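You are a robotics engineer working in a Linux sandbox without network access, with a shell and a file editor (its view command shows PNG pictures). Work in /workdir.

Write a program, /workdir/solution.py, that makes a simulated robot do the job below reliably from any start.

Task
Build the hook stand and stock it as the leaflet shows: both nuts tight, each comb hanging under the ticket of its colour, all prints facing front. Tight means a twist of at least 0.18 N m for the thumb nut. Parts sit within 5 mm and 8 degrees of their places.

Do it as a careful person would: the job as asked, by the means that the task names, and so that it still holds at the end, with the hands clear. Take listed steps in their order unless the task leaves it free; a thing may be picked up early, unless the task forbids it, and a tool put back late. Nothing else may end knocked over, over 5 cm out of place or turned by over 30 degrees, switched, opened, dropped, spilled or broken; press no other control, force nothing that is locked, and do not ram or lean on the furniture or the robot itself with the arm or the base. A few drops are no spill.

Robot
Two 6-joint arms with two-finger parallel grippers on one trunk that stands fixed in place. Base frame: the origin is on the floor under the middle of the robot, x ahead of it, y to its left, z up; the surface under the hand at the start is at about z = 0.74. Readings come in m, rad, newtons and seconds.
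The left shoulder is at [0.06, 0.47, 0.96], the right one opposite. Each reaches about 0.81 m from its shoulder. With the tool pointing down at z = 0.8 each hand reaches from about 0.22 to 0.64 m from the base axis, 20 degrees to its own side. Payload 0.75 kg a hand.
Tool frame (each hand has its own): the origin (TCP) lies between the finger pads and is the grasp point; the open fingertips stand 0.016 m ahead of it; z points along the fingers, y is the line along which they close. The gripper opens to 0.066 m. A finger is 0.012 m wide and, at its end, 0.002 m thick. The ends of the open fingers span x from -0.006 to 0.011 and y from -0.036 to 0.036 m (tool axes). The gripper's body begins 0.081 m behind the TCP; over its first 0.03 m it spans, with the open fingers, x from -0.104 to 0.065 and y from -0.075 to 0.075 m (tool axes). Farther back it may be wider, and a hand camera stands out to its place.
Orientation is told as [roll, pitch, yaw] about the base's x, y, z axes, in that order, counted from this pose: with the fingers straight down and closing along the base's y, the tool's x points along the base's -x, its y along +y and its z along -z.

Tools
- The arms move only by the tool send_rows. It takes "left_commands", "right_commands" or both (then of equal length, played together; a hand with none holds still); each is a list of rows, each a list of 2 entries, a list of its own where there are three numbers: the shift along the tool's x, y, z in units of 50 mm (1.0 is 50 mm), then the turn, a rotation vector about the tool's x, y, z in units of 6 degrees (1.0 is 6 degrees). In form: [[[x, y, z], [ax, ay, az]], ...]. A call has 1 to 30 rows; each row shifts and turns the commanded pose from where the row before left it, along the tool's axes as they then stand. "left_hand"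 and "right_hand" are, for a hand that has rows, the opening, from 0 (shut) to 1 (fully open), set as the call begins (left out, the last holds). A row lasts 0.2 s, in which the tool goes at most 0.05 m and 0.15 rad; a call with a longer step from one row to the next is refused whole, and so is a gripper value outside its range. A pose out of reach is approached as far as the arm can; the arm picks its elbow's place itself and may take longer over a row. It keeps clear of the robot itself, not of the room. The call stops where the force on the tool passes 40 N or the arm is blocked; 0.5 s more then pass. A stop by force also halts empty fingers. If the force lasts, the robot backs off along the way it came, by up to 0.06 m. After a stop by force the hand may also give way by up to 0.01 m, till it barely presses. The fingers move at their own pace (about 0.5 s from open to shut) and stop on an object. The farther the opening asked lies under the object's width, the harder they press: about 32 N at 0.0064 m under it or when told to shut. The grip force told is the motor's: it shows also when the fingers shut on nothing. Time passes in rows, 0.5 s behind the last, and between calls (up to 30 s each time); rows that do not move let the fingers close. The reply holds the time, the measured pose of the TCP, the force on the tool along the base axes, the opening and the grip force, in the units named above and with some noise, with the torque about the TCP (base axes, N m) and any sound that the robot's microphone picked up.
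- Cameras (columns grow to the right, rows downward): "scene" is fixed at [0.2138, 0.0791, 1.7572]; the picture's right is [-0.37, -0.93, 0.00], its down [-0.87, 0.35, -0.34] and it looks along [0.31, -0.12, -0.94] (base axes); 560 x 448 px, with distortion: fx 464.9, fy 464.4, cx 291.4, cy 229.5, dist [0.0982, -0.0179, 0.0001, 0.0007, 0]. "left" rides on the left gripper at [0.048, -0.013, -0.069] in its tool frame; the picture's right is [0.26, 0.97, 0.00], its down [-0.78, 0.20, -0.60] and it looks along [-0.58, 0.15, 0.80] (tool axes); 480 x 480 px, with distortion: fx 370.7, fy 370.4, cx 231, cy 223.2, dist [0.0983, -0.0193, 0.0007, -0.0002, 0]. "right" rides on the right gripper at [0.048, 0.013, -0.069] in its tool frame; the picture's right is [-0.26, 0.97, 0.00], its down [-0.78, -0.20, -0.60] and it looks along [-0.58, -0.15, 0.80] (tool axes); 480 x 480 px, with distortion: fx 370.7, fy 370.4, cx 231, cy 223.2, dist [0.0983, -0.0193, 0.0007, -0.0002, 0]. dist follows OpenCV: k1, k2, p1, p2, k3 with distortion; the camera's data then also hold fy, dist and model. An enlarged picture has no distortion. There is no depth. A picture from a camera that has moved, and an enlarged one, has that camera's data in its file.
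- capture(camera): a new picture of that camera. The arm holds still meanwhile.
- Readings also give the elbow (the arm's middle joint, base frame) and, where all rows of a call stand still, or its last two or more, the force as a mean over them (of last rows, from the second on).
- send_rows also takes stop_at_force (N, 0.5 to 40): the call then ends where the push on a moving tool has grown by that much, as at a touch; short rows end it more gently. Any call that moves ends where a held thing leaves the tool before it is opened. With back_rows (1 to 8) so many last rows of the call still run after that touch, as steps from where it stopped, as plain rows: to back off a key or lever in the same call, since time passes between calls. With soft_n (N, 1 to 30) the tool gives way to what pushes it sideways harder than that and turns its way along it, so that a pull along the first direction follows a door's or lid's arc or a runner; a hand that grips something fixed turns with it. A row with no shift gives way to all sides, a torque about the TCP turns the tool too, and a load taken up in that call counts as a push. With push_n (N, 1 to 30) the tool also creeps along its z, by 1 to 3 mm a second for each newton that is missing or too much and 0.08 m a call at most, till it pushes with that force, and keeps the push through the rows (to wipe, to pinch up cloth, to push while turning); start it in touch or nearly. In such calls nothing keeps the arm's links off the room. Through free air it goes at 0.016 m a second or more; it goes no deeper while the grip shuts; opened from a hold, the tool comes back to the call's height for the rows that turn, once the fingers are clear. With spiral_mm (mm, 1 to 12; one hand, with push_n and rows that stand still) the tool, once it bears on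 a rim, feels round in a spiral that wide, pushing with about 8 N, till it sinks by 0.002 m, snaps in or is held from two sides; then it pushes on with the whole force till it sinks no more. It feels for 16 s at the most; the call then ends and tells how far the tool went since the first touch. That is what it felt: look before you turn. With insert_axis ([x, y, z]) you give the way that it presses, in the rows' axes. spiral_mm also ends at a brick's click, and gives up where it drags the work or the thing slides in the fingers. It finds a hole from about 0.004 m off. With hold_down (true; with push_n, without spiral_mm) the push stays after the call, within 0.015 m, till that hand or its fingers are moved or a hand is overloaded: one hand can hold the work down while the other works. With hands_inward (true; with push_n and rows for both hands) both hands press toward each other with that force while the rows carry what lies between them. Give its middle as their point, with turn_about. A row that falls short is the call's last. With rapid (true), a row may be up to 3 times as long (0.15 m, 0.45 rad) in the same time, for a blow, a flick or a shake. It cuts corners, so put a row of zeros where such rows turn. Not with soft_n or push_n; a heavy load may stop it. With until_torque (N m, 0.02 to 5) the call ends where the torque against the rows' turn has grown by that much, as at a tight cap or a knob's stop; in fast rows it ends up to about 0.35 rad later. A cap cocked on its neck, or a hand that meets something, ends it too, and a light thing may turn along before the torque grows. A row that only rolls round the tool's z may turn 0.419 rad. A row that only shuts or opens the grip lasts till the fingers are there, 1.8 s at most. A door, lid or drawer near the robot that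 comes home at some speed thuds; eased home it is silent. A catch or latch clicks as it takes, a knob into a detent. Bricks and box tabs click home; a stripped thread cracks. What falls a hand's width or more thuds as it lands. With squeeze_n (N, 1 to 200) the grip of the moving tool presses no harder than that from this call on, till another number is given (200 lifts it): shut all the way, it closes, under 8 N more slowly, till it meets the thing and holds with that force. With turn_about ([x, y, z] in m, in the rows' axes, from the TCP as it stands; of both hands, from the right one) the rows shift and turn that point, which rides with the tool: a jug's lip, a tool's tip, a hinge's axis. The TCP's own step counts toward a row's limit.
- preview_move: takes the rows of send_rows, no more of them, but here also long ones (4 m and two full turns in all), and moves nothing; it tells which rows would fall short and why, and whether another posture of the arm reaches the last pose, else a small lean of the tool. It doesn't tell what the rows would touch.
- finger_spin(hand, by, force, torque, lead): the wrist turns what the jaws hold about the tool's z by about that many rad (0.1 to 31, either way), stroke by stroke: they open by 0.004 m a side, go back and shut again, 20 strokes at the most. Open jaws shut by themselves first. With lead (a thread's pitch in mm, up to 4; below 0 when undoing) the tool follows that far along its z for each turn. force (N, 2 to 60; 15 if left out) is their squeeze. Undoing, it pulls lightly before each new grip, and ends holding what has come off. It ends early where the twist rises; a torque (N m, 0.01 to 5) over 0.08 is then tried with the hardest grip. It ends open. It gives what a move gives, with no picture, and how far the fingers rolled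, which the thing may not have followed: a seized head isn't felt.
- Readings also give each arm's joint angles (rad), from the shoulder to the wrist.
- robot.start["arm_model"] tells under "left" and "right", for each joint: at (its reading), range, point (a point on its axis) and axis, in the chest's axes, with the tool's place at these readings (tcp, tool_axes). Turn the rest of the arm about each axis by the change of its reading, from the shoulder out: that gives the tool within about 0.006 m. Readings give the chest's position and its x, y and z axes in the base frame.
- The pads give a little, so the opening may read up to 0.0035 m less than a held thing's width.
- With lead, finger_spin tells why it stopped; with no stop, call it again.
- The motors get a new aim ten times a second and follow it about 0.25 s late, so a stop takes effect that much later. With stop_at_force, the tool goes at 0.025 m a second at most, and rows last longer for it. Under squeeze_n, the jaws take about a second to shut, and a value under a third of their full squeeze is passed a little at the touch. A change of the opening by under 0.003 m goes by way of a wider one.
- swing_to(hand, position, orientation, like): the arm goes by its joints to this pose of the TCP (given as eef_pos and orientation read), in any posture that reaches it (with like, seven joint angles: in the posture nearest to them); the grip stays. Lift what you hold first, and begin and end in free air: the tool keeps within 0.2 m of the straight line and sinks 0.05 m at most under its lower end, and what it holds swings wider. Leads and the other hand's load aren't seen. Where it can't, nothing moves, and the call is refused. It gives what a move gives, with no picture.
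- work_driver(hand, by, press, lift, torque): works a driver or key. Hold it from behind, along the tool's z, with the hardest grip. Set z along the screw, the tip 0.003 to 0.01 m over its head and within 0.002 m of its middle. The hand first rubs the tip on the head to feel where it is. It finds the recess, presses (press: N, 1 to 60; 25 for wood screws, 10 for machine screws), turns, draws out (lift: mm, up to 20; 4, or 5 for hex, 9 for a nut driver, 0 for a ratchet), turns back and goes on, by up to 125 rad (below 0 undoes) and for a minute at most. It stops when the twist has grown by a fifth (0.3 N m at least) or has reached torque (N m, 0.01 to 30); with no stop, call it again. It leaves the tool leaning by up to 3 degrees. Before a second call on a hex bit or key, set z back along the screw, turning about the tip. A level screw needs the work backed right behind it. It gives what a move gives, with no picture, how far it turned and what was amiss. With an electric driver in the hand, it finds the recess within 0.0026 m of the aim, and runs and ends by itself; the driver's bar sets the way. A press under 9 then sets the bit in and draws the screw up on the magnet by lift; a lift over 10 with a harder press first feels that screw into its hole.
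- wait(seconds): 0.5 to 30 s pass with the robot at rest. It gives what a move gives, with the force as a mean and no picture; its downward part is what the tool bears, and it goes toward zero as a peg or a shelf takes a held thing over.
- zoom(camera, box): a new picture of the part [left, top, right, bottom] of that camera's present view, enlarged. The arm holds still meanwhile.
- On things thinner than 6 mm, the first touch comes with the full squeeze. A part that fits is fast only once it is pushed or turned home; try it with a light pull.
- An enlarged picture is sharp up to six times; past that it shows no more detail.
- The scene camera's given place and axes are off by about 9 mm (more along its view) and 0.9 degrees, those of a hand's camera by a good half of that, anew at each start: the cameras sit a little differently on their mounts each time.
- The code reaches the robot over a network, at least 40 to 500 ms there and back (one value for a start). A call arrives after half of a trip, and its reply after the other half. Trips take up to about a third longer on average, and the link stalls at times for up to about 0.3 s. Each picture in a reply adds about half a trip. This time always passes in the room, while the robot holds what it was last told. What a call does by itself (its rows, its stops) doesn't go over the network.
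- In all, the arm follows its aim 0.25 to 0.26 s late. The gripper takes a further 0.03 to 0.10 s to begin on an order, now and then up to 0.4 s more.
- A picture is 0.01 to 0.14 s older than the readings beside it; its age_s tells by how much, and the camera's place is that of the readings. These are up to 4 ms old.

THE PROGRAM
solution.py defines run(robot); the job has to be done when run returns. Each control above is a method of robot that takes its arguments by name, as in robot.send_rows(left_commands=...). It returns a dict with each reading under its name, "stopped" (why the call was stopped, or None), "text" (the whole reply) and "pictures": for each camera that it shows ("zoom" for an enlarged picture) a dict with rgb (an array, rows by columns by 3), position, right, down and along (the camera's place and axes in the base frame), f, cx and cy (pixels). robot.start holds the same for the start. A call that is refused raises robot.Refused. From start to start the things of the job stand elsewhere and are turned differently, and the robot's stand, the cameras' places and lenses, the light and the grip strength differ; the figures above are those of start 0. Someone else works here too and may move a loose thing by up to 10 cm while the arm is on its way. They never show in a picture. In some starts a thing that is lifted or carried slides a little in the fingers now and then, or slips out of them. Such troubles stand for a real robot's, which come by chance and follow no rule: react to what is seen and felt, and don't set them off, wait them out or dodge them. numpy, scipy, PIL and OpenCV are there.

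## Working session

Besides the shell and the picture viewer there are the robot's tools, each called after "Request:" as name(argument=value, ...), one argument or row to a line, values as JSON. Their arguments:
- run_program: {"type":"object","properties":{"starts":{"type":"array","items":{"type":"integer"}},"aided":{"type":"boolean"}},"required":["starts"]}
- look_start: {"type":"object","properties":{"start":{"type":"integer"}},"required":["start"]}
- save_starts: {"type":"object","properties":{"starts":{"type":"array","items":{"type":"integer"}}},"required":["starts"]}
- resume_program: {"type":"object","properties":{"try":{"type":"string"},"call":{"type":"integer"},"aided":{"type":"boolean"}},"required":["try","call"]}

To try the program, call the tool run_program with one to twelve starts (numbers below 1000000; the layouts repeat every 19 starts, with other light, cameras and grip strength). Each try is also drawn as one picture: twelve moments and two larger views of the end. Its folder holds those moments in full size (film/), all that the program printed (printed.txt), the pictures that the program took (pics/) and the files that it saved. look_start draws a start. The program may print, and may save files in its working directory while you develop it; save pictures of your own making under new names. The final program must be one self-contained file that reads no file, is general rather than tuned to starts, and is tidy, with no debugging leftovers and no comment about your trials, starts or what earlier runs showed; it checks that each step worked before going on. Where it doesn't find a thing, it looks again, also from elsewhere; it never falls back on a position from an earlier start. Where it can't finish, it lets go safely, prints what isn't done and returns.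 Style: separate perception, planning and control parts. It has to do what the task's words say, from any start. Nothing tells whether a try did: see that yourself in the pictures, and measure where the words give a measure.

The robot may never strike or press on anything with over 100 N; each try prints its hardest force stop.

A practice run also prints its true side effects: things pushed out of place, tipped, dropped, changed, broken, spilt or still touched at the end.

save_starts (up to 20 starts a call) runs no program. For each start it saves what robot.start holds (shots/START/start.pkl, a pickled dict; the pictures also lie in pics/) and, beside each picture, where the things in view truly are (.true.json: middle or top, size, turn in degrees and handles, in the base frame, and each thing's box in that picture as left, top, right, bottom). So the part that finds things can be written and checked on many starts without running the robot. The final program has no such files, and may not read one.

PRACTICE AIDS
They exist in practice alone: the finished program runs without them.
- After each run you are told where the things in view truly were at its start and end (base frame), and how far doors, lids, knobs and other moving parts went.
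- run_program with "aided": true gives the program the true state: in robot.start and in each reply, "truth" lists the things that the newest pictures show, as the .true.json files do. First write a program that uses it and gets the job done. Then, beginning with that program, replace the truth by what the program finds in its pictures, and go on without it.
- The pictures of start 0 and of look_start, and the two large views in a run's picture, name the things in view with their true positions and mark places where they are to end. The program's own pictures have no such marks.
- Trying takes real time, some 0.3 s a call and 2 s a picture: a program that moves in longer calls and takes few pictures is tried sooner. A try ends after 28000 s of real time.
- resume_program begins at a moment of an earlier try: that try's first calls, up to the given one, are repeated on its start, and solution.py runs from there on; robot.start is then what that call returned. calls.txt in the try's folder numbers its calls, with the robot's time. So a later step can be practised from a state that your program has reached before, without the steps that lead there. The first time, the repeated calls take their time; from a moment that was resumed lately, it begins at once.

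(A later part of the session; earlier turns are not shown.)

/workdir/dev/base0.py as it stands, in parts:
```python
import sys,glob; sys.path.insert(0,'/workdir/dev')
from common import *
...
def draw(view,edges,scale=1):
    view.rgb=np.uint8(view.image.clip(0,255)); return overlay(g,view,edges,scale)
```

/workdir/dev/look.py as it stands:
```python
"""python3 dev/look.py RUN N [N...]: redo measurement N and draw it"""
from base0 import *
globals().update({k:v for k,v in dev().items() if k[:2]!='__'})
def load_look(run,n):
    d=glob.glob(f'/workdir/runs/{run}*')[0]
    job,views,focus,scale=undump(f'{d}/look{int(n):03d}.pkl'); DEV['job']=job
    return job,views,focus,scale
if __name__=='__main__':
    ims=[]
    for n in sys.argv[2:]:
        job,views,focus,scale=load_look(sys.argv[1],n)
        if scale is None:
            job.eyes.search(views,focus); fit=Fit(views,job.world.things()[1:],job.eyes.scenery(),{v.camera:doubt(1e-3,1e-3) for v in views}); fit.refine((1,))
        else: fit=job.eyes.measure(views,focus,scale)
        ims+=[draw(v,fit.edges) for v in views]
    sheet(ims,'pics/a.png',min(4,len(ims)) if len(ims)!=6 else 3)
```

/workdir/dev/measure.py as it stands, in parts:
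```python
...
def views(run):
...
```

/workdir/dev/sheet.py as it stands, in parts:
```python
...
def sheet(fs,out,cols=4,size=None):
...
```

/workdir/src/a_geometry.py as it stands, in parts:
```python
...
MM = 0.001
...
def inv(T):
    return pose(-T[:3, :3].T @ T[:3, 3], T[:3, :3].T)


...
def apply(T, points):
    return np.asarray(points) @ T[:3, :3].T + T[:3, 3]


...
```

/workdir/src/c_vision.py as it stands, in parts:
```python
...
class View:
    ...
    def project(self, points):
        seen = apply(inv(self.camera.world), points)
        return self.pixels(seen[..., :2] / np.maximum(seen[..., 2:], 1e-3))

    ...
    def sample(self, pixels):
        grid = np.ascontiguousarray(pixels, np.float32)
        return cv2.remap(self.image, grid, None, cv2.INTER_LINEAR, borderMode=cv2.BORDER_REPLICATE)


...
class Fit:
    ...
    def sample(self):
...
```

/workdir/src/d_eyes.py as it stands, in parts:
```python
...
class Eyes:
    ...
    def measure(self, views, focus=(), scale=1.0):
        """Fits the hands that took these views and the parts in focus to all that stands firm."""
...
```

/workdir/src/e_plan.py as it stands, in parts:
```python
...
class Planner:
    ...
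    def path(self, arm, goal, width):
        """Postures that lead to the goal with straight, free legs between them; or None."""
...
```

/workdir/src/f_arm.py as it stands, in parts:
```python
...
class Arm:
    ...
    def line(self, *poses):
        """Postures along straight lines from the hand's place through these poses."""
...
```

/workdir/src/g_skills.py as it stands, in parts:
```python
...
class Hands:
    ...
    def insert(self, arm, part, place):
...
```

```bash
cd /workdir && grep -E "CARRY|done|CHECK" runs/026_start0/log.txt | cut -c1-260; awk '/CARRY green/{f=1} f' runs/026_start0/log.txt | cut -c1-270 | head -75
```

```text
[690 1066s 48r] CARRY hook right cost 1.07 width 27 open [44.8 44.8] from [ 470.1 -392.   786.1    0.4    0. ] to [426.7  36.9 909.9   1.1   0.9] depth 12 z [-0.   6.4 -7.7] [-0.1  6.5 -7.6] xz -0.6 strain 0.00 0.15
[730 1122s 137r]  done; misfit [0.8 0.8] True
[730 1122s 137r] CHECKPOINT 730 
[730 1122s 138r] CARRY hook right cost 0.61 width 27 open [44.8 44.8] from [ 469.3 -288.   786.1    0.4    0. ] to [428.5 -32.7 908.8   0.9   0.7] depth 12 z [-0.   5.  -8.7] [-0.2  5.  -8.6] xz 0.5 strain 0.00 0.00
[776 1179s 223r]  done; misfit [1.3 0.3] True
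[776 1179s 223r] CHECKPOINT 776 
[776 1179s 223r] CARRY hook right cost 0.37 width 27 open [44.8 44.8] from [ 469.  -236.   786.1    0.4    0. ] to [ 429.3 -100.5  908.7    0.9    0.6] depth 12 z [-0.   1.7 -9.8] [-0.1  1.7 -9.8] xz 0.2 strain 0.00 0.00
[816 1226s 293r]  done; misfit [1.6 0.9] True
[816 1226s 293r] CHECKPOINT 816 
[816 1226s 294r] CARRY green comb right cost 4.42 width 52 open [66. 66.] from [ 649.8 -336.7  746.     0.4    1.5] to [381.5 -31.5 795.1   1.    0.6] depth 41 z [ 5.2  0.  -8.5] [ 5.1  0.1 -8.6] xz -0.5 strain 0.00 0.00
[909 1336s 480r]  done; misfit [3.4 1.5] False
[909 1336s 480r] CHECKPOINT 909 
[909 1336s 480r] CARRY green comb left cost 1.05 width 52 open [66. 66.] from [381.6 -32.4 799.1   1.    1.1] to [379.7 100.8 795.8   2.    0.3] depth 41 z [ 6.4 -0.  -7.7] [ 6.4  0.2 -7.7] xz 0.6 strain 0.14 0.00
[958 1412s 581r]  done; misfit [3.4 7.2] False
[958 1412s 581r] CHECKPOINT 958 
[958 1412s 582r] CARRY green comb left cost 0.78 width 52 open [66. 66.] from [380.3 104.2 798.4  -6.1   0.8] to [379.6 102.7 795.2   1.1   0.4] depth 41 z [  0.1   0.1 -10. ] [  0.1  -0.1 -10. ] xz 0.0 strain 0.00 0.00
[816 1226s 294r] CARRY green comb right cost 4.42 width 52 open [66. 66.] from [ 649.8 -336.7  746.     0.4    1.5] to [381.5 -31.5 795.1   1.    0.6] depth 41 z [ 5.2  0.  -8.5] [ 5.1  0.1 -8.6] xz -0.5 strain 0.00 0.00
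[816 1226s 294r]   path right 2 0.1s
[819 1235s 302r]  look17 x1.0 036_right:0.79/154 | green comb:0.80/113 | right hand [ 0.4  0.1  0.4 -0.  -0.1  0. ]; green comb [ 0.4 -0.2  0.  -0.1 -0.2  0. ] 0.1s
[821 1238s 303r]    step err [-0.4 -0.2  0.2] 0.3d lag [  2.   12.5 -32.2   0.8  -4.9 -34. ] F [-13.4  -3.    1.4] 
[822 1238s 304r]    step err [-0.9  0.4  0.1] 0.2d lag [  0.4  16.9 -41.9   6.9   4.5 -37.6] F [-13.4  -3.    1.6] 
[823 1238s 305r]  look18 x1.0 037_right:0.83/174 | green comb:0.81/147 | right hand [-0.1 -0.3 -0.1 -0.   0.  -0. ]; green comb [ 0.2 -0.2  0.  -0.1 -0.1 -0.1] 0.1s
[824 1240s 306r]    step err [ 1.6 -0.5  0.2] 0.2d lag [  1.7  12.2 -32.5   6.2  -0.6 -36.4] F [-13.4  -3.1   1.6] 
[825 1241s 307r]    step err [-0.6 -0.1 -0.3] 0.2d lag [  2.6  13.2 -34.5   0.7  -0.1 -30.5] F [-13.   -3.1   1.2] 
[826 1242s 308r]    step err [-0.4 -0.1  0.5] 0.2d lag [  1.5  15.6 -38.    7.    1.1 -38.3] F [-13.5  -3.5   1.6] 
[827 1244s 309r]   width 0.0 -> 50.9 force 32.1
[828 1246s 312r]   path right 4 0.5s
[832 1256s 323r]   lookout [160.7 165.9 248.2] 1.1s
[832 1256s 323r]   path left 1 0.0s
[837 1259s 337r]  look19 x1.0 038_zoom:0.66/438 039_zoom:0.59/594 040_left:0.67/891 041_right:0.63/601 | green comb:0.64/359 hook:0.74/301 | left hand [ 0.2  0.7 -2.1 -0.1  0.  -0. ]; right hand [ 1.  -0.2 -0.2  0.1  0.1  0. ]; green comb [-0.8 -0.4 -0.2  0.3  0.2 -0. ]
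[837 1259s 337r]   watch: s 59.5 off [ 0.2 -2.5 -0.6] turn 0.9 spread [1.1 1.9 1.5 2.1 1.9 1.8]
[838 1265s 341r]    step err [-0.9  0.3 -1.5] 0.4d lag [ -1.6 -20.2  35.5   2.1 -32.1 -10.8] F [-3.3 -5.   1.6] s 55.0 off [-0.1  0.3 -1.5]
[839 1266s 342r]    step err [-0.4 -1.2 -2.2] 0.3d lag [ -1.9 -20.8  28.7   5.4 -29.  -17.9] F [ -4.4 -10.9   0. ] s 50.0 off [-0.1 -1.1 -2.6]
[840 1267s 343r]    step err [ 0.4  0.3 -0.5] 0.3d lag [  0.  -20.8  27.9   2.2 -24.5 -15.8] F [ -4.5 -12.1  -0.7] s 46.3 off [-0.1  0.2 -0.5]
[841 1268s 344r]    step err [0.4 0.1 0.6] 0.3d lag [  0.8 -20.7  29.7   1.8 -25.2 -13.3] F [ -5.7 -12.5  -1.6] s 44.3 off [-0.   0.2  0.4]
[844 1268s 350r]  look20 x1.0 042_zoom:0.64/472 043_zoom:0.57/646 044_right:0.62/541 | green comb:0.64/301 hook:0.73/252 | left hand [-0.  -0.   0.   0.1 -0.   0.1]; right hand [ 0.2 -0.2 -0.2  0.   0.1 -0.1]; green comb [ 0.3  0.  -0.1 -0.   0.2 -0. ]; hook [-0.1 -0.2 
[844 1268s 350r]   watch: s 43.5 off [ 0.1 -0.6  1.1] turn 1.3 spread [1.8 1.6 1.8 2.3 2.6 2.1]
[845 1272s 353r]    step err [-2.   0.2 -0.8] 0.6d lag [  0.4 -22.5  33.7 -10.8 -30.9  -7.1] F [ -5.9 -13.4  -1.1] s 42.5 off [ 0.1  0.  -0.5]
[846 1273s 354r]    step err [-2.1  1.3 -1.8] 0.2d lag [ -3.4 -25.   32.4 -12.2 -27.9 -10.9] F [-2.6  3.3  4.9] s 41.5 off [-0.1  1.3 -2.1]
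[847 1274s 356r]    step err [-3.   1.3 -2. ] 0.2d lag [-10.7 -27.1  28.1  -7.4 -25.6 -20.1] F [-2.5  1.1 -4.8] s 41.5 off [-0.1  1.3 -2.4]
[851 1275s 364r]  look21 x1.0 045_zoom:0.66/465 046_zoom:0.62/649 047_right:0.58/537 | green comb:0.65/296 hook:0.69/253 | left hand [-0.1  0.1  0.   0.  -0.   0.2]; right hand [ 0.7  0.   0.1 -0.  -0.  -0.2]; green comb [-0.4  0.2  0.1 -0.2 -0.3 -0.1]; hook [-0.8  0.2 
[851 1275s 364r]   watch: s 42.0 off [0.  1.4 1. ] turn 1.8 spread [1.7 1.9 1.7 2.3 2.4 2.2]
[852 1279s 368r]    step err [ 2.1  0.1 -3.5] 0.5d lag [  3.  -31.8  40.6  -3.6 -29.5  -9.6] F [ 4.9 14.3 -2.1] s 60.0 off [ 0.1  0.1 -3.6]
[856 1279s 376r]  look22 x1.0 048_zoom:0.66/434 049_zoom:0.56/594 050_left:0.68/887 051_right:0.64/599 | green comb:0.66/349 hook:0.78/298 | left hand [ 0.1 -0.1 -0.4 -0.1  0.2 -0.2]; right hand [-1.  -0.3 -0.1 -0.  -0.2  0.4]; green comb [ 0.3 -0.2 -0.1  0.2  0.2  0.1]
[856 1279s 376r]   watch: s 61.0 off [ 0.   0.2 -7.1] turn 2.0 spread [1.6 3.  3.3 2.1 2.6 2.2]
[857 1284s 379r]    step err [-0.6 -1.2 -2.2] 0.7d lag [ -1.4 -35.6  36.7   7.9 -33.7 -19.5] F [-1.2 -0.8 -6.5] s 54.8 off [-0.1 -1.2 -2.2]
[858 1285s 380r]    step err [-0.5 -0.8 -0.2] 0.2d lag [ -0.7 -32.5  31.6   6.1 -31.3 -21.6] F [-4.5 -9.  -0.8] s 50.3 off [ 0.1 -0.8 -0.2]
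[859 1286s 381r]    step err [0.2 0.2 2.3] 0.4d lag [  0.7 -27.8  32.4   1.9 -31.1 -14.9] F [ -4.5 -11.4  -0.9] s 46.5 off [-0.  -0.   2.3]
[860 1287s 382r]    step err [0.4 0.3 2.6] 0.4d lag [  1.2 -25.6  38.   -0.5 -36.8 -12.1] F [ -5.6 -11.8  -0.3] s 44.3 off [-0.   0.3  2.6]
[863 1287s 388r]  look23 x1.0 052_zoom:0.65/473 053_zoom:0.50/627 054_right:0.58/547 | green comb:0.63/308 hook:0.69/253 | left hand [-0.2 -0.5  0.3  0.1 -0.  -0.1]; right hand [-0.1  0.4 -0.1  0.   0.1 -0.1]; green comb [ 0.1 -0.  -0.1  0.1  0.1  0.1]; hook [-0.   0.  
[863 1287s 388r]   watch: s 44.0 off [-0.1  1.4  3. ] turn 1.1 spread [2.  2.3 3.4 2.4 3.6 2.4]
[864 1291s 391r]    step err [0.7 2.4 2.4] 0.7d lag [  1.  -23.9  41.8   0.8 -31.3 -14.4] F [1.  2.2 4.3] s 42.3 off [-0.   2.4  2.4]
[865 1292s 393r]    step err [-1.5  0.6 -0.6] 0.3d lag [ -1.6 -22.4  37.1   0.9 -26.3 -13.7] F [0.6 3.5 3.3] s 43.0 off [-0.   0.6 -0.6]
[866 1293s 395r]    step err [-2.4  0.2 -0.9] 0.5d lag [ -4.7 -24.4  39.9  -5.9 -33.4 -13.3] F [-7.2 -9.   1.3] s 42.5 off [ 0.1  0.4 -1. ]
[867 1294s 397r]    step err [ 1.8 -1.7 -0.4] 0.4d lag [ -1.5 -23.3  35.   -0.6 -30.1 -13.3] F [ -6.3 -10.4   0.3] s 37.5 off [-0.  -1.6 -0.1]
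[868 1295s 398r]    step err [ 0.2 -0.9 -0.3] 0.4d lag [ -0.4 -22.6  32.9  -0.7 -30.5 -14.6] F [ -6.  -11.9  -0.1] s 34.3 off [-0.  -0.9 -0.3]
[869 1296s 400r]    step err [0.8 0.9 0.6] 0.5d lag [  0.2 -26.2  41.5  -2.2 -35.5 -11. ] F [ -5.6 -10.9   0.9] s 24.5 off [0.1 0.6 0.5]
[870 1297s 401r]    step err [-0.2 -0.   0.7] 0.4d lag [ -0.6 -24.3  40.   -0.4 -35.2 -12.2] F [ -6.1 -12.2   0.9] s 15.8 off [0.1 0.2 0.9]
[871 1298s 403r]    step err [0.  0.1 0.9] 0.3d lag [ -1.  -22.1  38.7   0.9 -34.2 -12.7] F [ -6.3 -11.3   0.4] s 6.8 off [0.  0.1 1.2]
[872 1299s 405r]    step err [-0.9  1.   2.3] 0.2d lag [ -2.9 -18.3  40.2  -1.3 -35.7 -10.8] F [ -8.7 -11.9   4.1] s 3.8 off [-0.2  1.1  0.7]
[873 1300s 406r]    step err [1.  1.5 2.4] 0.5d lag [ -2.4 -16.   42.8   0.3 -31.6 -10.8] F [-0.6  4.5 11.4] s 3.0 off [1.  1.8 0.4]
[874 1301s 407r]    step err [0.9 1.4 2.9] 0.5d lag [ -2.9 -13.4  46.4   3.5 -30.3 -12. ] F [ 0.3  4.2 10.2] s 3.0 off [ 1.   1.4 -0.1]
[875 1302s 409r]    step err [0.4 1.2 3. ] 0.6d lag [ -2.6 -12.   54.8  -1.  -35.6  -6.6] F [ 6.2 13.2  5.8] s 3.0 off [0.4 1.2 0. ]
[879 1303s 417r]  look24 x1.0 055_zoom:0.56/656 056_zoom:0.39/752 057_right:0.55/449 | green comb:0.69/245 hook:0.75/407 | left hand [ 0.1  0.3  0.3  0.  -0.1  0.1]; right hand [ 0.1 -0.2 -0.  -0.1  0.  -0.2]; green comb [ 0.1  0.2 -0.1 -0.4  0.1 -0.3]; hook [-0.9 -0.2 
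[879 1303s 417r]   watch: s 3.0 off [0.8 1.5 2.8] turn 2.5 spread [1.5 0.8 1.6 1.8 3.4 2. ]
[880 1307s 422r]    step err [ 6.7 -0.6  2.7] 0.6d lag [  6.8 -17.5  44.8   9.7 -29.2 -14.7] F [ 7.6 11.1  1. ] s 19.0 off [-0.  -0.7  2.3]
[881 1308s 424r]    step err [ 2.5 -2.3 -0.3] 0.3d lag [ 12.  -17.6  43.4  11.9 -30.5 -12.3] F [8.3 8.5 0.1] s 37.5 off [ 0.1 -2.3  0.3]
[882 1309s 426r]    step err [-6.7  1.4 -7.5] 1.1d lag [  2.  -28.8  40.7   1.1 -29.4 -10.1] F [ 4.8 12.7 -2.7] s 61.8 off [-6.9  1.4 -7.6]
[882 1309s 427r]   lookout [104.1 123.4 325.8] 1.2s
[882 1309s 427r]   path left 1 0.1s
[887 1312s 439r]  look25 x1.0 058_zoom:0.66/410 059_zoom:0.73/572 060_left:0.61/1012 061_right:0.63/695 | green comb:0.81/410 hook:0.72/353 | left hand [ 0.3  0.  -0.8 -0.   0.1 -0.1]; right hand [ 0.1 -0.5  0.   0.1 -0.1  0.2]; green comb [ 0.  -0.3  0.1  0.4  0.   0.2
[887 1312s 439r]   watch: s 61.8 off [ -6.9   0.4 -15.1] turn 3.7 spread [1.  1.1 1.3 2.  1.  1.4]
[888 1317s 443r]    step err [-1.8 -2.2 -4. ] 0.5d lag [ -0.9 -29.4  27.8   5.9 -25.9 -16.3] F [-0.3 -0.4 -6. ] s 56.0 off [-0.  -2.2 -4. ]
[889 1318s 444r]    step err [-1.   0.8  3.1] 0.2d lag [ -2.4 -20.6  23.3   4.8 -21.  -21.2] F [ -5.4 -12.1  -0.7] s 50.8 off [0.1 0.9 3.1]
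[890 1319s 445r]    step err [ 1.1 -1.   1.5] 0.2d lag [ -0.5 -21.1  29.8   3.1 -31.2 -15.8] F [ -6.3 -11.1   1.4] s 45.8 off [ 0.1 -1.   1.5]
[891 1320s 446r]    step err [ 0.8 -0.3  0.3] 0.2d lag [  1.3 -20.8  30.2   2.8 -30.8 -13.7] F [ -6.  -11.2  -0.6] s 44.0 off [ 0.1 -0.3  0.3]
[894 1320s 452r]  look26 x1.0 062_zoom:0.60/465 063_zoom:0.66/587 064_right:0.63/530 | green comb:0.75/333 hook:0.69/310 | left hand [ 1.5  0.1 -0.1  0.1  0.2 -0.1]; right hand [ 0.7  0.3 -0.3  0.1  0.3 -0.1]; green comb [-0.1  0.1  0.1 -0.  -0.1  0.1]; hook [ 0.3 -0.3 
[894 1320s 452r]   watch: s 43.3 off [ 0.1  0.2 -1.2] turn 0.9 spread [1.2 1.2 1.7 2.1 1.5 1.7]
[895 1324s 455r]    step err [-0.6  0.9 -1.3] 0.4d lag [  0.2 -19.8  23.2   4.7 -19.4 -21.7] F [ -5.4 -13.1  -0.8] s 40.8 off [-0.1  1.  -1.7]
[896 1325s 457r]    step err [0.4 0.  0.1] 0.3d lag [  1.1 -21.4  27.    2.7 -22.6 -18. ] F [ -4.8 -12.9  -1.3] s 37.5 off [0.2 0.  0.2]
[897 1326s 458r]    step err [0.3 1.4 1.5] 0.4d lag [  0.4 -23.2  34.9   1.9 -26.6 -16.3] F [ -6.  -12.6  -1.1] s 34.8 off [0.6 1.4 1.5]
[898 1326s 459r]    step err [-1.2 -1.1  0.5] 0.3d lag [ -1.6 -21.8  35.    1.6 -35.2 -18.8] F [ -6.  -11.7  -0.9] s 27.0 off [-0.  -1.1  0.1]
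[899 1327s 460r]    step err [ 0.5 -0.2 -1.1] 0.2d lag [ -0.6 -22.6  32.2   3.4 -30.8 -18.6] F [ -6.7 -11.9   0.7] s 17.5 off [-0.  -0.6 -1. ]
[900 1328s 461r]    step err [ 0.1 -0.2  0.7] 0.2d lag [  0.1 -21.1  32.5   1.7 -31.7 -16.2] F [ -6.8 -11.8  -1.2] s 8.5 off [ 0.1 -0.4  0.4]
[901 1329s 463r]    step err [-0.1  0.8  1.5] 0.2d lag [ -1.7 -21.2  37.2   3.3 -36.  -16.4] F [ -6.8 -12.2   0.1] s 2.8 off [-0.1  0.7 -0.1]
[902 1330s 464r]    step err [1.7 1.3 1.9] 0.6d lag [  0.4 -20.2  40.9   3.7 -31.2 -13. ] F [0.9 6.5 8.2] s 1.8 off [ 1.6  1.6 -0.1]
[903 1331s 466r]    step err [0.4 1.3 2.2] 0.5d lag [ -1.4 -17.4  41.5   9.  -28.3 -17.8] F [1.6 0.6 5.9] s 1.0 off [ 0.4  1.3 -0. ]
[905 1334s 471r]   width 66.0 -> 65.8 force 0.1
[909 1336s 480r]  look27 x1.0 065_zoom:0.49/743 066_right:0.50/628 067_zoom:0.42/1163 | green comb:0.70/276 | left hand [-1.   0.6  0.  -0.1 -0.1  0.1]; right hand [-0.3 -0.4  0.1 -0.2 -0.   0.2]; green comb [ 2.  -0.9  3.  -1.3 -0.6  0.3]; base [-0.1 -0.3  0.  -0.1  0.
[909 1336s 480r]  done; misfit [3.4 1.5] False
[909 1336s 480r] CHECKPOINT 909 
```

```bash
cd /workdir && rm -f pics/a.png; python3 dev/look.py 026 27 28 | cut -c1-250; awk '/CHECKPOINT 909/{f=1} f' runs/026_start0/log.txt | cut -c1-200 | grep -v "lag" | head -50
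```

```text
[0 0s 2r]  look1 x1.0 065_zoom:0.49/743 066_right:0.50/628 067_zoom:0.42/1163 | green comb:0.70/276 | left hand [-0.96  0.6   0.01 -0.08 -0.12  0.13]; right hand [-0.35 -0.39  0.14 -0.16 -0.01  0.21]; green comb [ 1.99 -0.85  2.95 -1.34 -0.59  0.28];
[0 0s 3r]  look2 x1.0 068_left:0.52/608 | green comb:0.54/95 | left hand [-0.06  0.32 -0.41 -0.04  0.17  0.07]; green comb [-0.67  0.15 -0.41 -0.02 -0.2   0.16]; base [ 0.27 -0.09  0.01  0.02 -0.03  0.  ] 0.7s
[909 1336s 480r] CHECKPOINT 909 
[909 1336s 480r]  route green comb 1.05 0.7s
[909 1336s 480r] CARRY green comb left cost 1.05 width 52 open [66. 66.] from [381.6 -32.4 799.1   1.    1.1] to [379.7 100.8 795.8   2.    0.3] depth 41 z [ 6.4 -0.  -7.7] [ 6.4  0.2 -7.7] xz 0.6 str
[909 1336s 480r]   path left None 0.0s
[909 1336s 480r]   path right 1 0.1s
[910 1345s 486r]   path left 2 0.2s
[914 1356s 496r]  look28 x1.0 068_left:0.52/608 | green comb:0.54/95 | left hand [-0.1  0.3 -0.4 -0.   0.2  0.1]; green comb [-0.7  0.2 -0.4 -0.  -0.2  0.2]; base [ 0.3 -0.1  0.   0.  -0.   0. ] 0.8s
[914 1356s 497r]  look29 x3.5 068_left:0.53/605 | green comb:0.54/93 | left hand [ 0.2  0.1  0.1 -0.   0.1  0. ]; green comb [-0.  -0.1 -3.  -0.2 -0.1  0.2]; base [-0.1 -0.  -0.   0.  -0.   0. ] 0.8s
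[918 1361s 502r]  look30 x1.0 069_left:0.45/607 | green comb:0.43/113 | left hand [ 0.4  0.1 -0.5 -0.   0.3 -0. ]; green comb [ 0.5 -0.8  0.5 -0.2  0.7  0.3]; base [-0.3 -0.1  0.   0.  -0.1  0. ] 0.8s
[918 1361s 503r]  look31 x3.5 069_left:0.49/604 | green comb:0.42/113 | left hand [ 0.2  0.   0.1  0.   0.1 -0. ]; green comb [-0.1  0.8  1.5  0.2  0.9 -1.1]; base [-0.2 -0.  -0.   0.  -0.  -0. ] 0.8s
[922 1368s 509r]   width 0.0 -> 50.5 force 31.4
[923 1371s 514r]   path left 2 0.1s
[925 1374s 518r]   lookout [ 161.2 -167.9  248.4] 0.9s
[925 1374s 518r]   path right 1 0.2s
[930 1382s 534r]  look32 x1.0 070_zoom:0.66/470 071_zoom:0.48/527 072_right:0.62/852 073_left:0.74/489 | green comb:0.69/356 hook:0.76/265 | left hand [-0.3  0.8 -0.7 -0.1  0.  -0. ]; right hand [-0.6
[930 1382s 534r]   watch: s 61.8 off [-0.2 -2.2 -2.6] turn 3.3 spread [0.9 1.2 1.4 2.8 1.4 1.5]
[937 1390s 546r]  look33 x1.0 074_zoom:0.56/531 075_zoom:0.44/594 076_left:0.67/540 | green comb:0.70/307 hook:0.70/237 | left hand [-0.   0.2  0.1 -0.   0.1 -0.1]; right hand [ 0.1 -0.1  0.  -0.1  0.
[937 1390s 546r]   watch: s 44.0 off [-0.1 -1.2  4.7] turn 1.2 spread [1.2 1.5 1.4 3.1 2.  1.7]
[954 1410s 574r]   width 66.0 -> 65.6 force 0.1
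[958 1412s 581r]  look34 x1.0 077_zoom:0.47/957 078_left:0.53/596 079_zoom:0.41/896 | green comb:0.59/278 | left hand [ 0.1  0.5  0.3 -0.1 -0.   0. ]; right hand [-1.   0.2 -0.1 -0.1  0.1 -0.2]; green
[958 1412s 581r]  done; misfit [3.4 7.2] False
[958 1412s 581r] CHECKPOINT 958 
[958 1412s 582r]  route green comb 0.78 0.8s
[958 1412s 582r] CARRY green comb left cost 0.78 width 52 open [66. 66.] from [380.3 104.2 798.4  -6.1   0.8] to [379.6 102.7 795.2   1.1   0.4] depth 41 z [  0.1   0.1 -10. ] [  0.1  -0.1 -10. ] xz 0
[958 1412s 582r]   path left 1 0.1s
[960 1419s 587r]  look35 x1.0 080_left:0.64/469 | green comb:0.86/105 | left hand [-0.2  0.1 -0.6 -0.   0.1 -0. ]; green comb [ 0.3 -0.8  0.4  0.4 -0.3  0.3]; base [ 0.1 -0.4  0.   0.  -0.   0. ] 0.4s
[964 1422s 591r]  look36 x1.0 081_left:0.53/401 | green comb:0.76/133 | left hand [ 0.   0.3  0.2 -0.   0.   0. ]; green comb [-0.3  0.2  0.3  0.1  0.1 -0.3]; base [-0.1 -0.  -0.   0.  -0.  -0. ] 0.4s
[968 1428s 597r]   width 0.0 -> 51.0 force 32.4
[969 1430s 601r]   path left 1 0.0s
[970 1432s 604r]   lookout False 1.1s
[974 1432s 613r]  look37 x1.0 082_zoom:0.46/190 083_zoom:0.57/556 084_right:0.72/857 085_left:0.67/429 | green comb:0.57/339 hook:0.81/192 | left hand [0.1 0.2 1.5 0.1 0.  0.1]; right hand [ 0.4 -0.7 
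[974 1432s 613r]   watch: s 61.3 off [-0.3 -1.4  6.2] turn 2.4 spread [0.9 1.5 1.9 2.9 1.8 2.1]
[981 1441s 625r]  look38 x1.0 086_zoom:0.63/285 087_zoom:0.48/608 088_left:0.73/447 | green comb:0.54/268 hook:0.78/147 | left hand [ 0.2 -0.2 -0.   0.   0.   0.1]; right hand [-0.3  0.4 -0.1 -0.   0.
[981 1441s 627r]  look39 x3.5 086_zoom:0.64/286 087_zoom:0.50/604 088_left:0.72/449 | green comb:0.55/269 | left hand [ 0.1 -0.1  0.   0.   0.1  0. ]; right hand [ 0.4 -0.1  0.3 -0.   0.   0. ]; green
[981 1441s 627r]   watch: s 44.0 off [ 0.1  1.3 -2.4] turn 1.4 spread [1.7 1.3 4.  3.6 2.8 2.4]
[989 1449s 643r]  look40 x1.0 089_zoom:0.69/241 090_zoom:0.62/595 091_left:0.66/451 | green comb:0.57/272 hook:0.79/145 | left hand [ 0.2  0.4 -1.2  0.1  0.2 -0. ]; right hand [-0.2  0.2  0.4  0.1  0.
[989 1449s 643r]   watch: s 40.5 off [-0.   0.8 -1.2] turn 2.2 spread [1.6 1.2 1.7 3.4 2.4 2.4]
[994 1453s 654r]  look41 x1.0 092_zoom:0.41/228 093_zoom:0.50/558 094_right:0.68/847 095_left:0.68/434 | green comb:0.59/323 hook:0.79/189 | left hand [-0.2  0.1 -0.5 -0.1  0.  -0.1]; right hand [-0.2
[994 1453s 654r]   watch: s 59.5 off [ 0.2 -3.6 -4.5] turn 2.6 spread [1.  1.5 2.3 3.1 2.  2.2]
[1001 1460s 664r]  look42 x1.0 096_zoom:0.67/243 097_zoom:0.56/614 098_left:0.70/449 | green comb:0.50/278 hook:0.79/147 | left hand [ 0.5 -0.2  1.1 -0.  -0.   0.1]; right hand [-0.   0.6 -0.5 -0.  -0
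[1001 1460s 665r]  look43 x3.5 096_zoom:0.67/238 097_zoom:0.54/600 098_left:0.69/450 | green comb:0.56/271 | left hand [-0.1  0.2 -0.7  0.   0.   0. ]; right hand [ 0.6 -0.1  0.8  0.1  0.1  0.1]; gree
[1001 1460s 665r]   watch: s 43.3 off [ 0.1  0.7 -1.7] turn 1.4 spread [1.2 1.2 1.9 3.5 2.6 2.4]
[1009 1469s 683r]  look44 x1.0 099_zoom:0.70/244 100_zoom:0.56/603 101_left:0.68/448 | green comb:0.55/273 hook:0.80/155 | left hand [ 0.   0.5 -0.5 -0.   0.   0. ]; right hand [ 0.5 -0.2  0.3  0.1  0
[1009 1469s 683r]   watch: s 41.3 off [ 0.1 -0.  -1.4] turn 2.1 spread [1.8 1.3 1.7 3.5 2.5 2.4]
[1010 1472s 688r]   lookout [-185.9 -254.6  160.2] 0.9s
[1010 1472s 688r]   path right 2 0.2s
[1017 1484s 709r]  look45 x1.0 102_zoom:0.42/213 103_zoom:0.69/750 104_right:0.76/721 105_left:0.66/433 | green comb:0.67/360 hook:0.62/154 | left hand [-0.6  0.4  0.4 -0.2 -0.2 -0.2]; right hand [-1.
[1017 1484s 709r]   watch: s 61.3 off [ 0.  -2.7 -2.5] turn 2.0 spread [0.9 1.7 1.9 5.2 1.8 2.2]
[1024 1492s 721r]  look46 x1.0 106_zoom:0.70/221 107_zoom:0.66/762 108_left:0.67/451 | green comb:0.63/298 hook:0.63/141 | left hand [-0.  -0.1  0.4 -0.  -0.   0. ]; right hand [ 1.1  1.2  0.6 -0.2  0
[1024 1492s 721r]   watch: s 43.8 off [-0.   0.6  0.8] turn 0.9 spread [1.3 1.4 1.9 5.1 2.  2.5]
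```

View /workdir/pics/a.png

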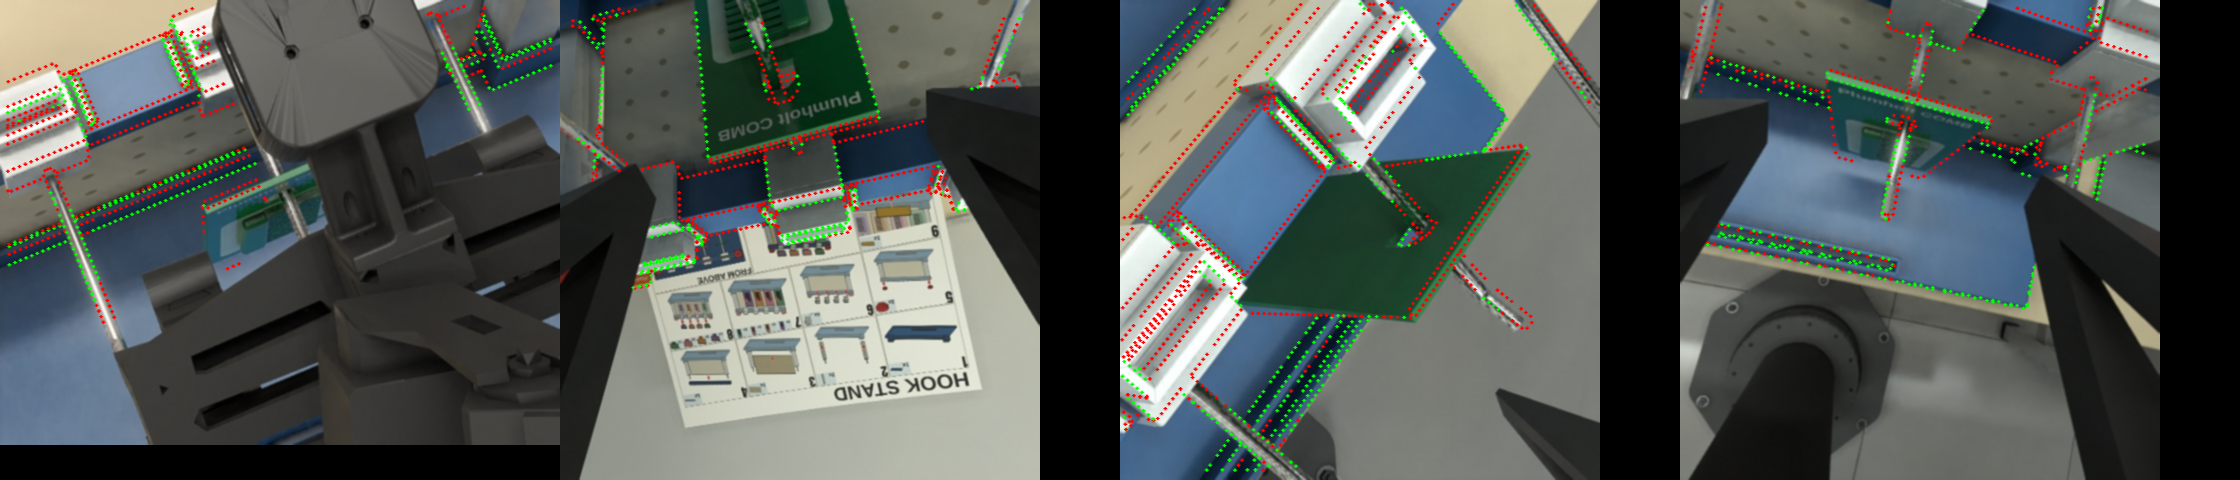

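```bash
cd /workdir && rm -f pics/a.png; cat > dev/big.py <<'EOF'
"""python3 dev/big.py RUN N view [scale] ... : plain and overlay enlarged round the focus tips"""
from look import *
ims=[]
for a in sys.argv[2:]:
    n,k=a.split(':'); job,views,focus,scale=load_look(sys.argv[1],n); fit=job.eyes.measure(views,focus,scale); v=views[int(k)]
    c=v.project(apply(focus[0].world,focus[0].tips.mean(0))); h=int(0.03*v.focal[0]/apply(inv(v.camera.world),apply(focus[0].world,focus[0].tips.mean(0)))[2]); s=max(1,round(300/h))
    for e in ([],fit.edges):
        im=draw(v,e,s); im=np.pad(im,((h*s,h*s),(h*s,h*s),(0,0))); x,y=(c*s).astype(int); ims.append(cv2.resize(im[y:y+2*h*s,x:x+2*h*s],(520,520)))
sheet(ims,'pics/a.png',4)
EOF
python3 dev/big.py 026 45:1 46:1 46:2 27:1 | cut -c1-150
```

```text
[0 0s 3r]  look1 x1.0 102_zoom:0.42/213 103_zoom:0.69/750 104_right:0.76/721 105_left:0.66/433 | green comb:0.67/360 hook:0.62/154 | left hand [-0.59 
[0 0s 5r]  look2 x1.0 106_zoom:0.70/221 107_zoom:0.66/762 108_left:0.67/451 | green comb:0.63/298 hook:0.63/141 | left hand [-0.02 -0.07  0.37 -0.   -
[0 0s 7r]  look3 x1.0 106_zoom:0.70/221 107_zoom:0.66/762 108_left:0.67/451 | green comb:0.63/298 hook:0.63/141 | left hand [-0.02 -0.07  0.37 -0.   -
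[0 0s 10r]  look4 x1.0 065_zoom:0.49/743 066_right:0.50/628 067_zoom:0.42/1163 | green comb:0.70/276 | left hand [-0.96  0.6   0.01 -0.08 -0.12  0.13]
```

View /workdir/pics/a.png

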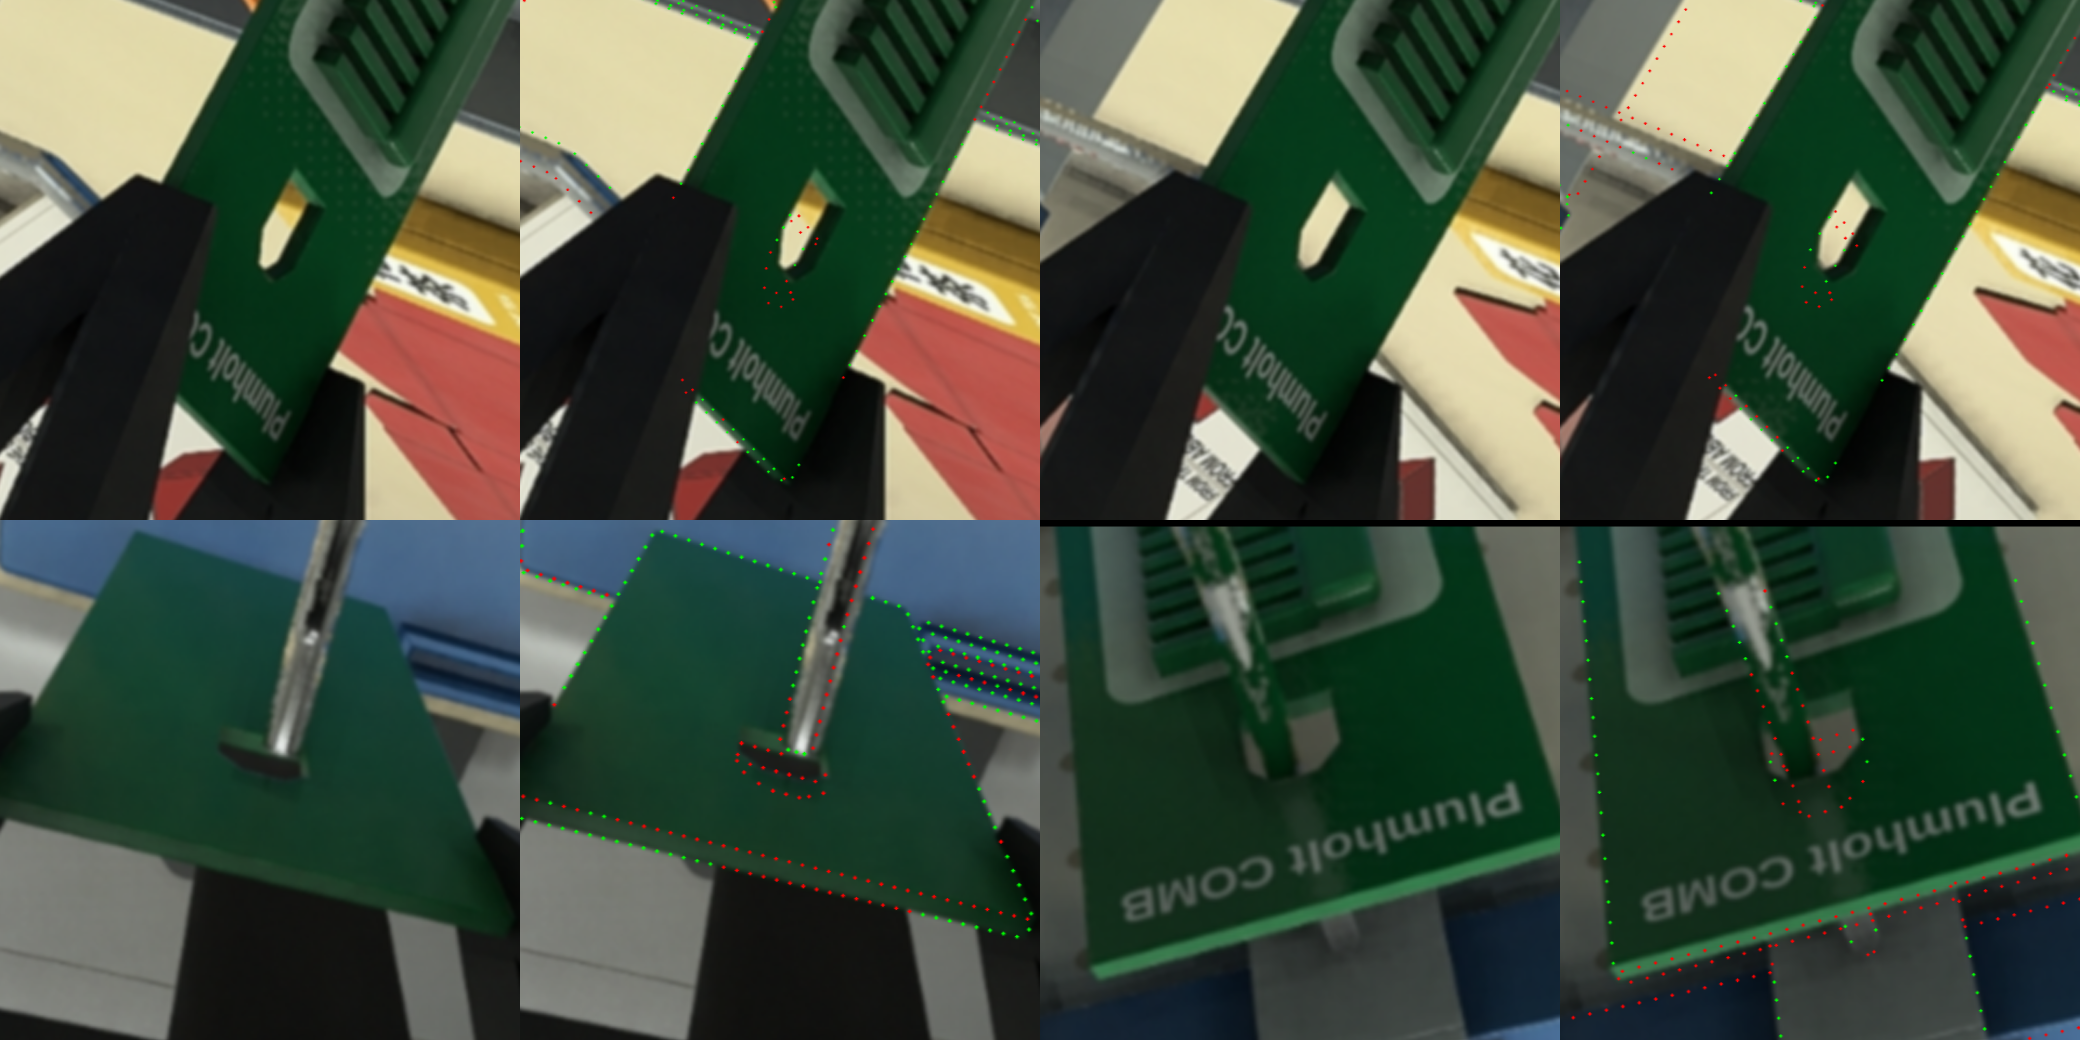

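```bash
cd /workdir && rm -f pics/a.png; cat > /tmp/w1.py <<'EOF'
import sys; sys.path.insert(0,'/workdir/dev')
from look import *
ims=[]
for a in ['45:1','46:1','27:1','47:1']:
    n,k=a.split(':'); job,views,focus,scale=load_look('026',n); fit=job.eyes.measure(views,focus,scale); v=views[int(k)]
    Y,Z=np.meshgrid(np.arange(30,-30,-0.125),np.arange(114,70,-0.125)); P=np.stack([Y*0-1.15,Y,Z],-1)*MM
    im=np.uint8((v.sample(v.project(apply(focus[0].world,P)))*1.8).clip(0,255))[...,::-1].copy()
    for z in range(72,114,2): cv2.line(im,(0,(114-z)*8),(20 if z%10 else 480,(114-z)*8),(0,255,255),1); cv2.putText(im,str(z),(22,(114-z)*8+4),0,0.35,(255,255,255))
    for y in range(-30,30,5): cv2.line(im,((30-y)*8,0),((30-y)*8,352),(255,200,0),1) if y in(-5,5) else None
    ims.append(cv2.resize(im,None,fx=1.6,fy=1.6))
sheet(ims,'pics/a.png',2)
EOF
python3 /tmp/w1.py | cut -c1-100
```

```text
[0 0s 2r]  look1 x1.0 102_zoom:0.42/213 103_zoom:0.69/750 104_right:0.76/721 105_left:0.66/433 | gre
[0 0s 3r]  look2 x1.0 106_zoom:0.70/221 107_zoom:0.66/762 108_left:0.67/451 | green comb:0.63/298 ho
[0 0s 5r]  look3 x1.0 065_zoom:0.49/743 066_right:0.50/628 067_zoom:0.42/1163 | green comb:0.70/276 
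[0 0s 6r]  look4 x1.0 109_zoom:0.72/227 110_zoom:0.61/723 111_left:0.69/450 | green comb:0.61/290 ho
```

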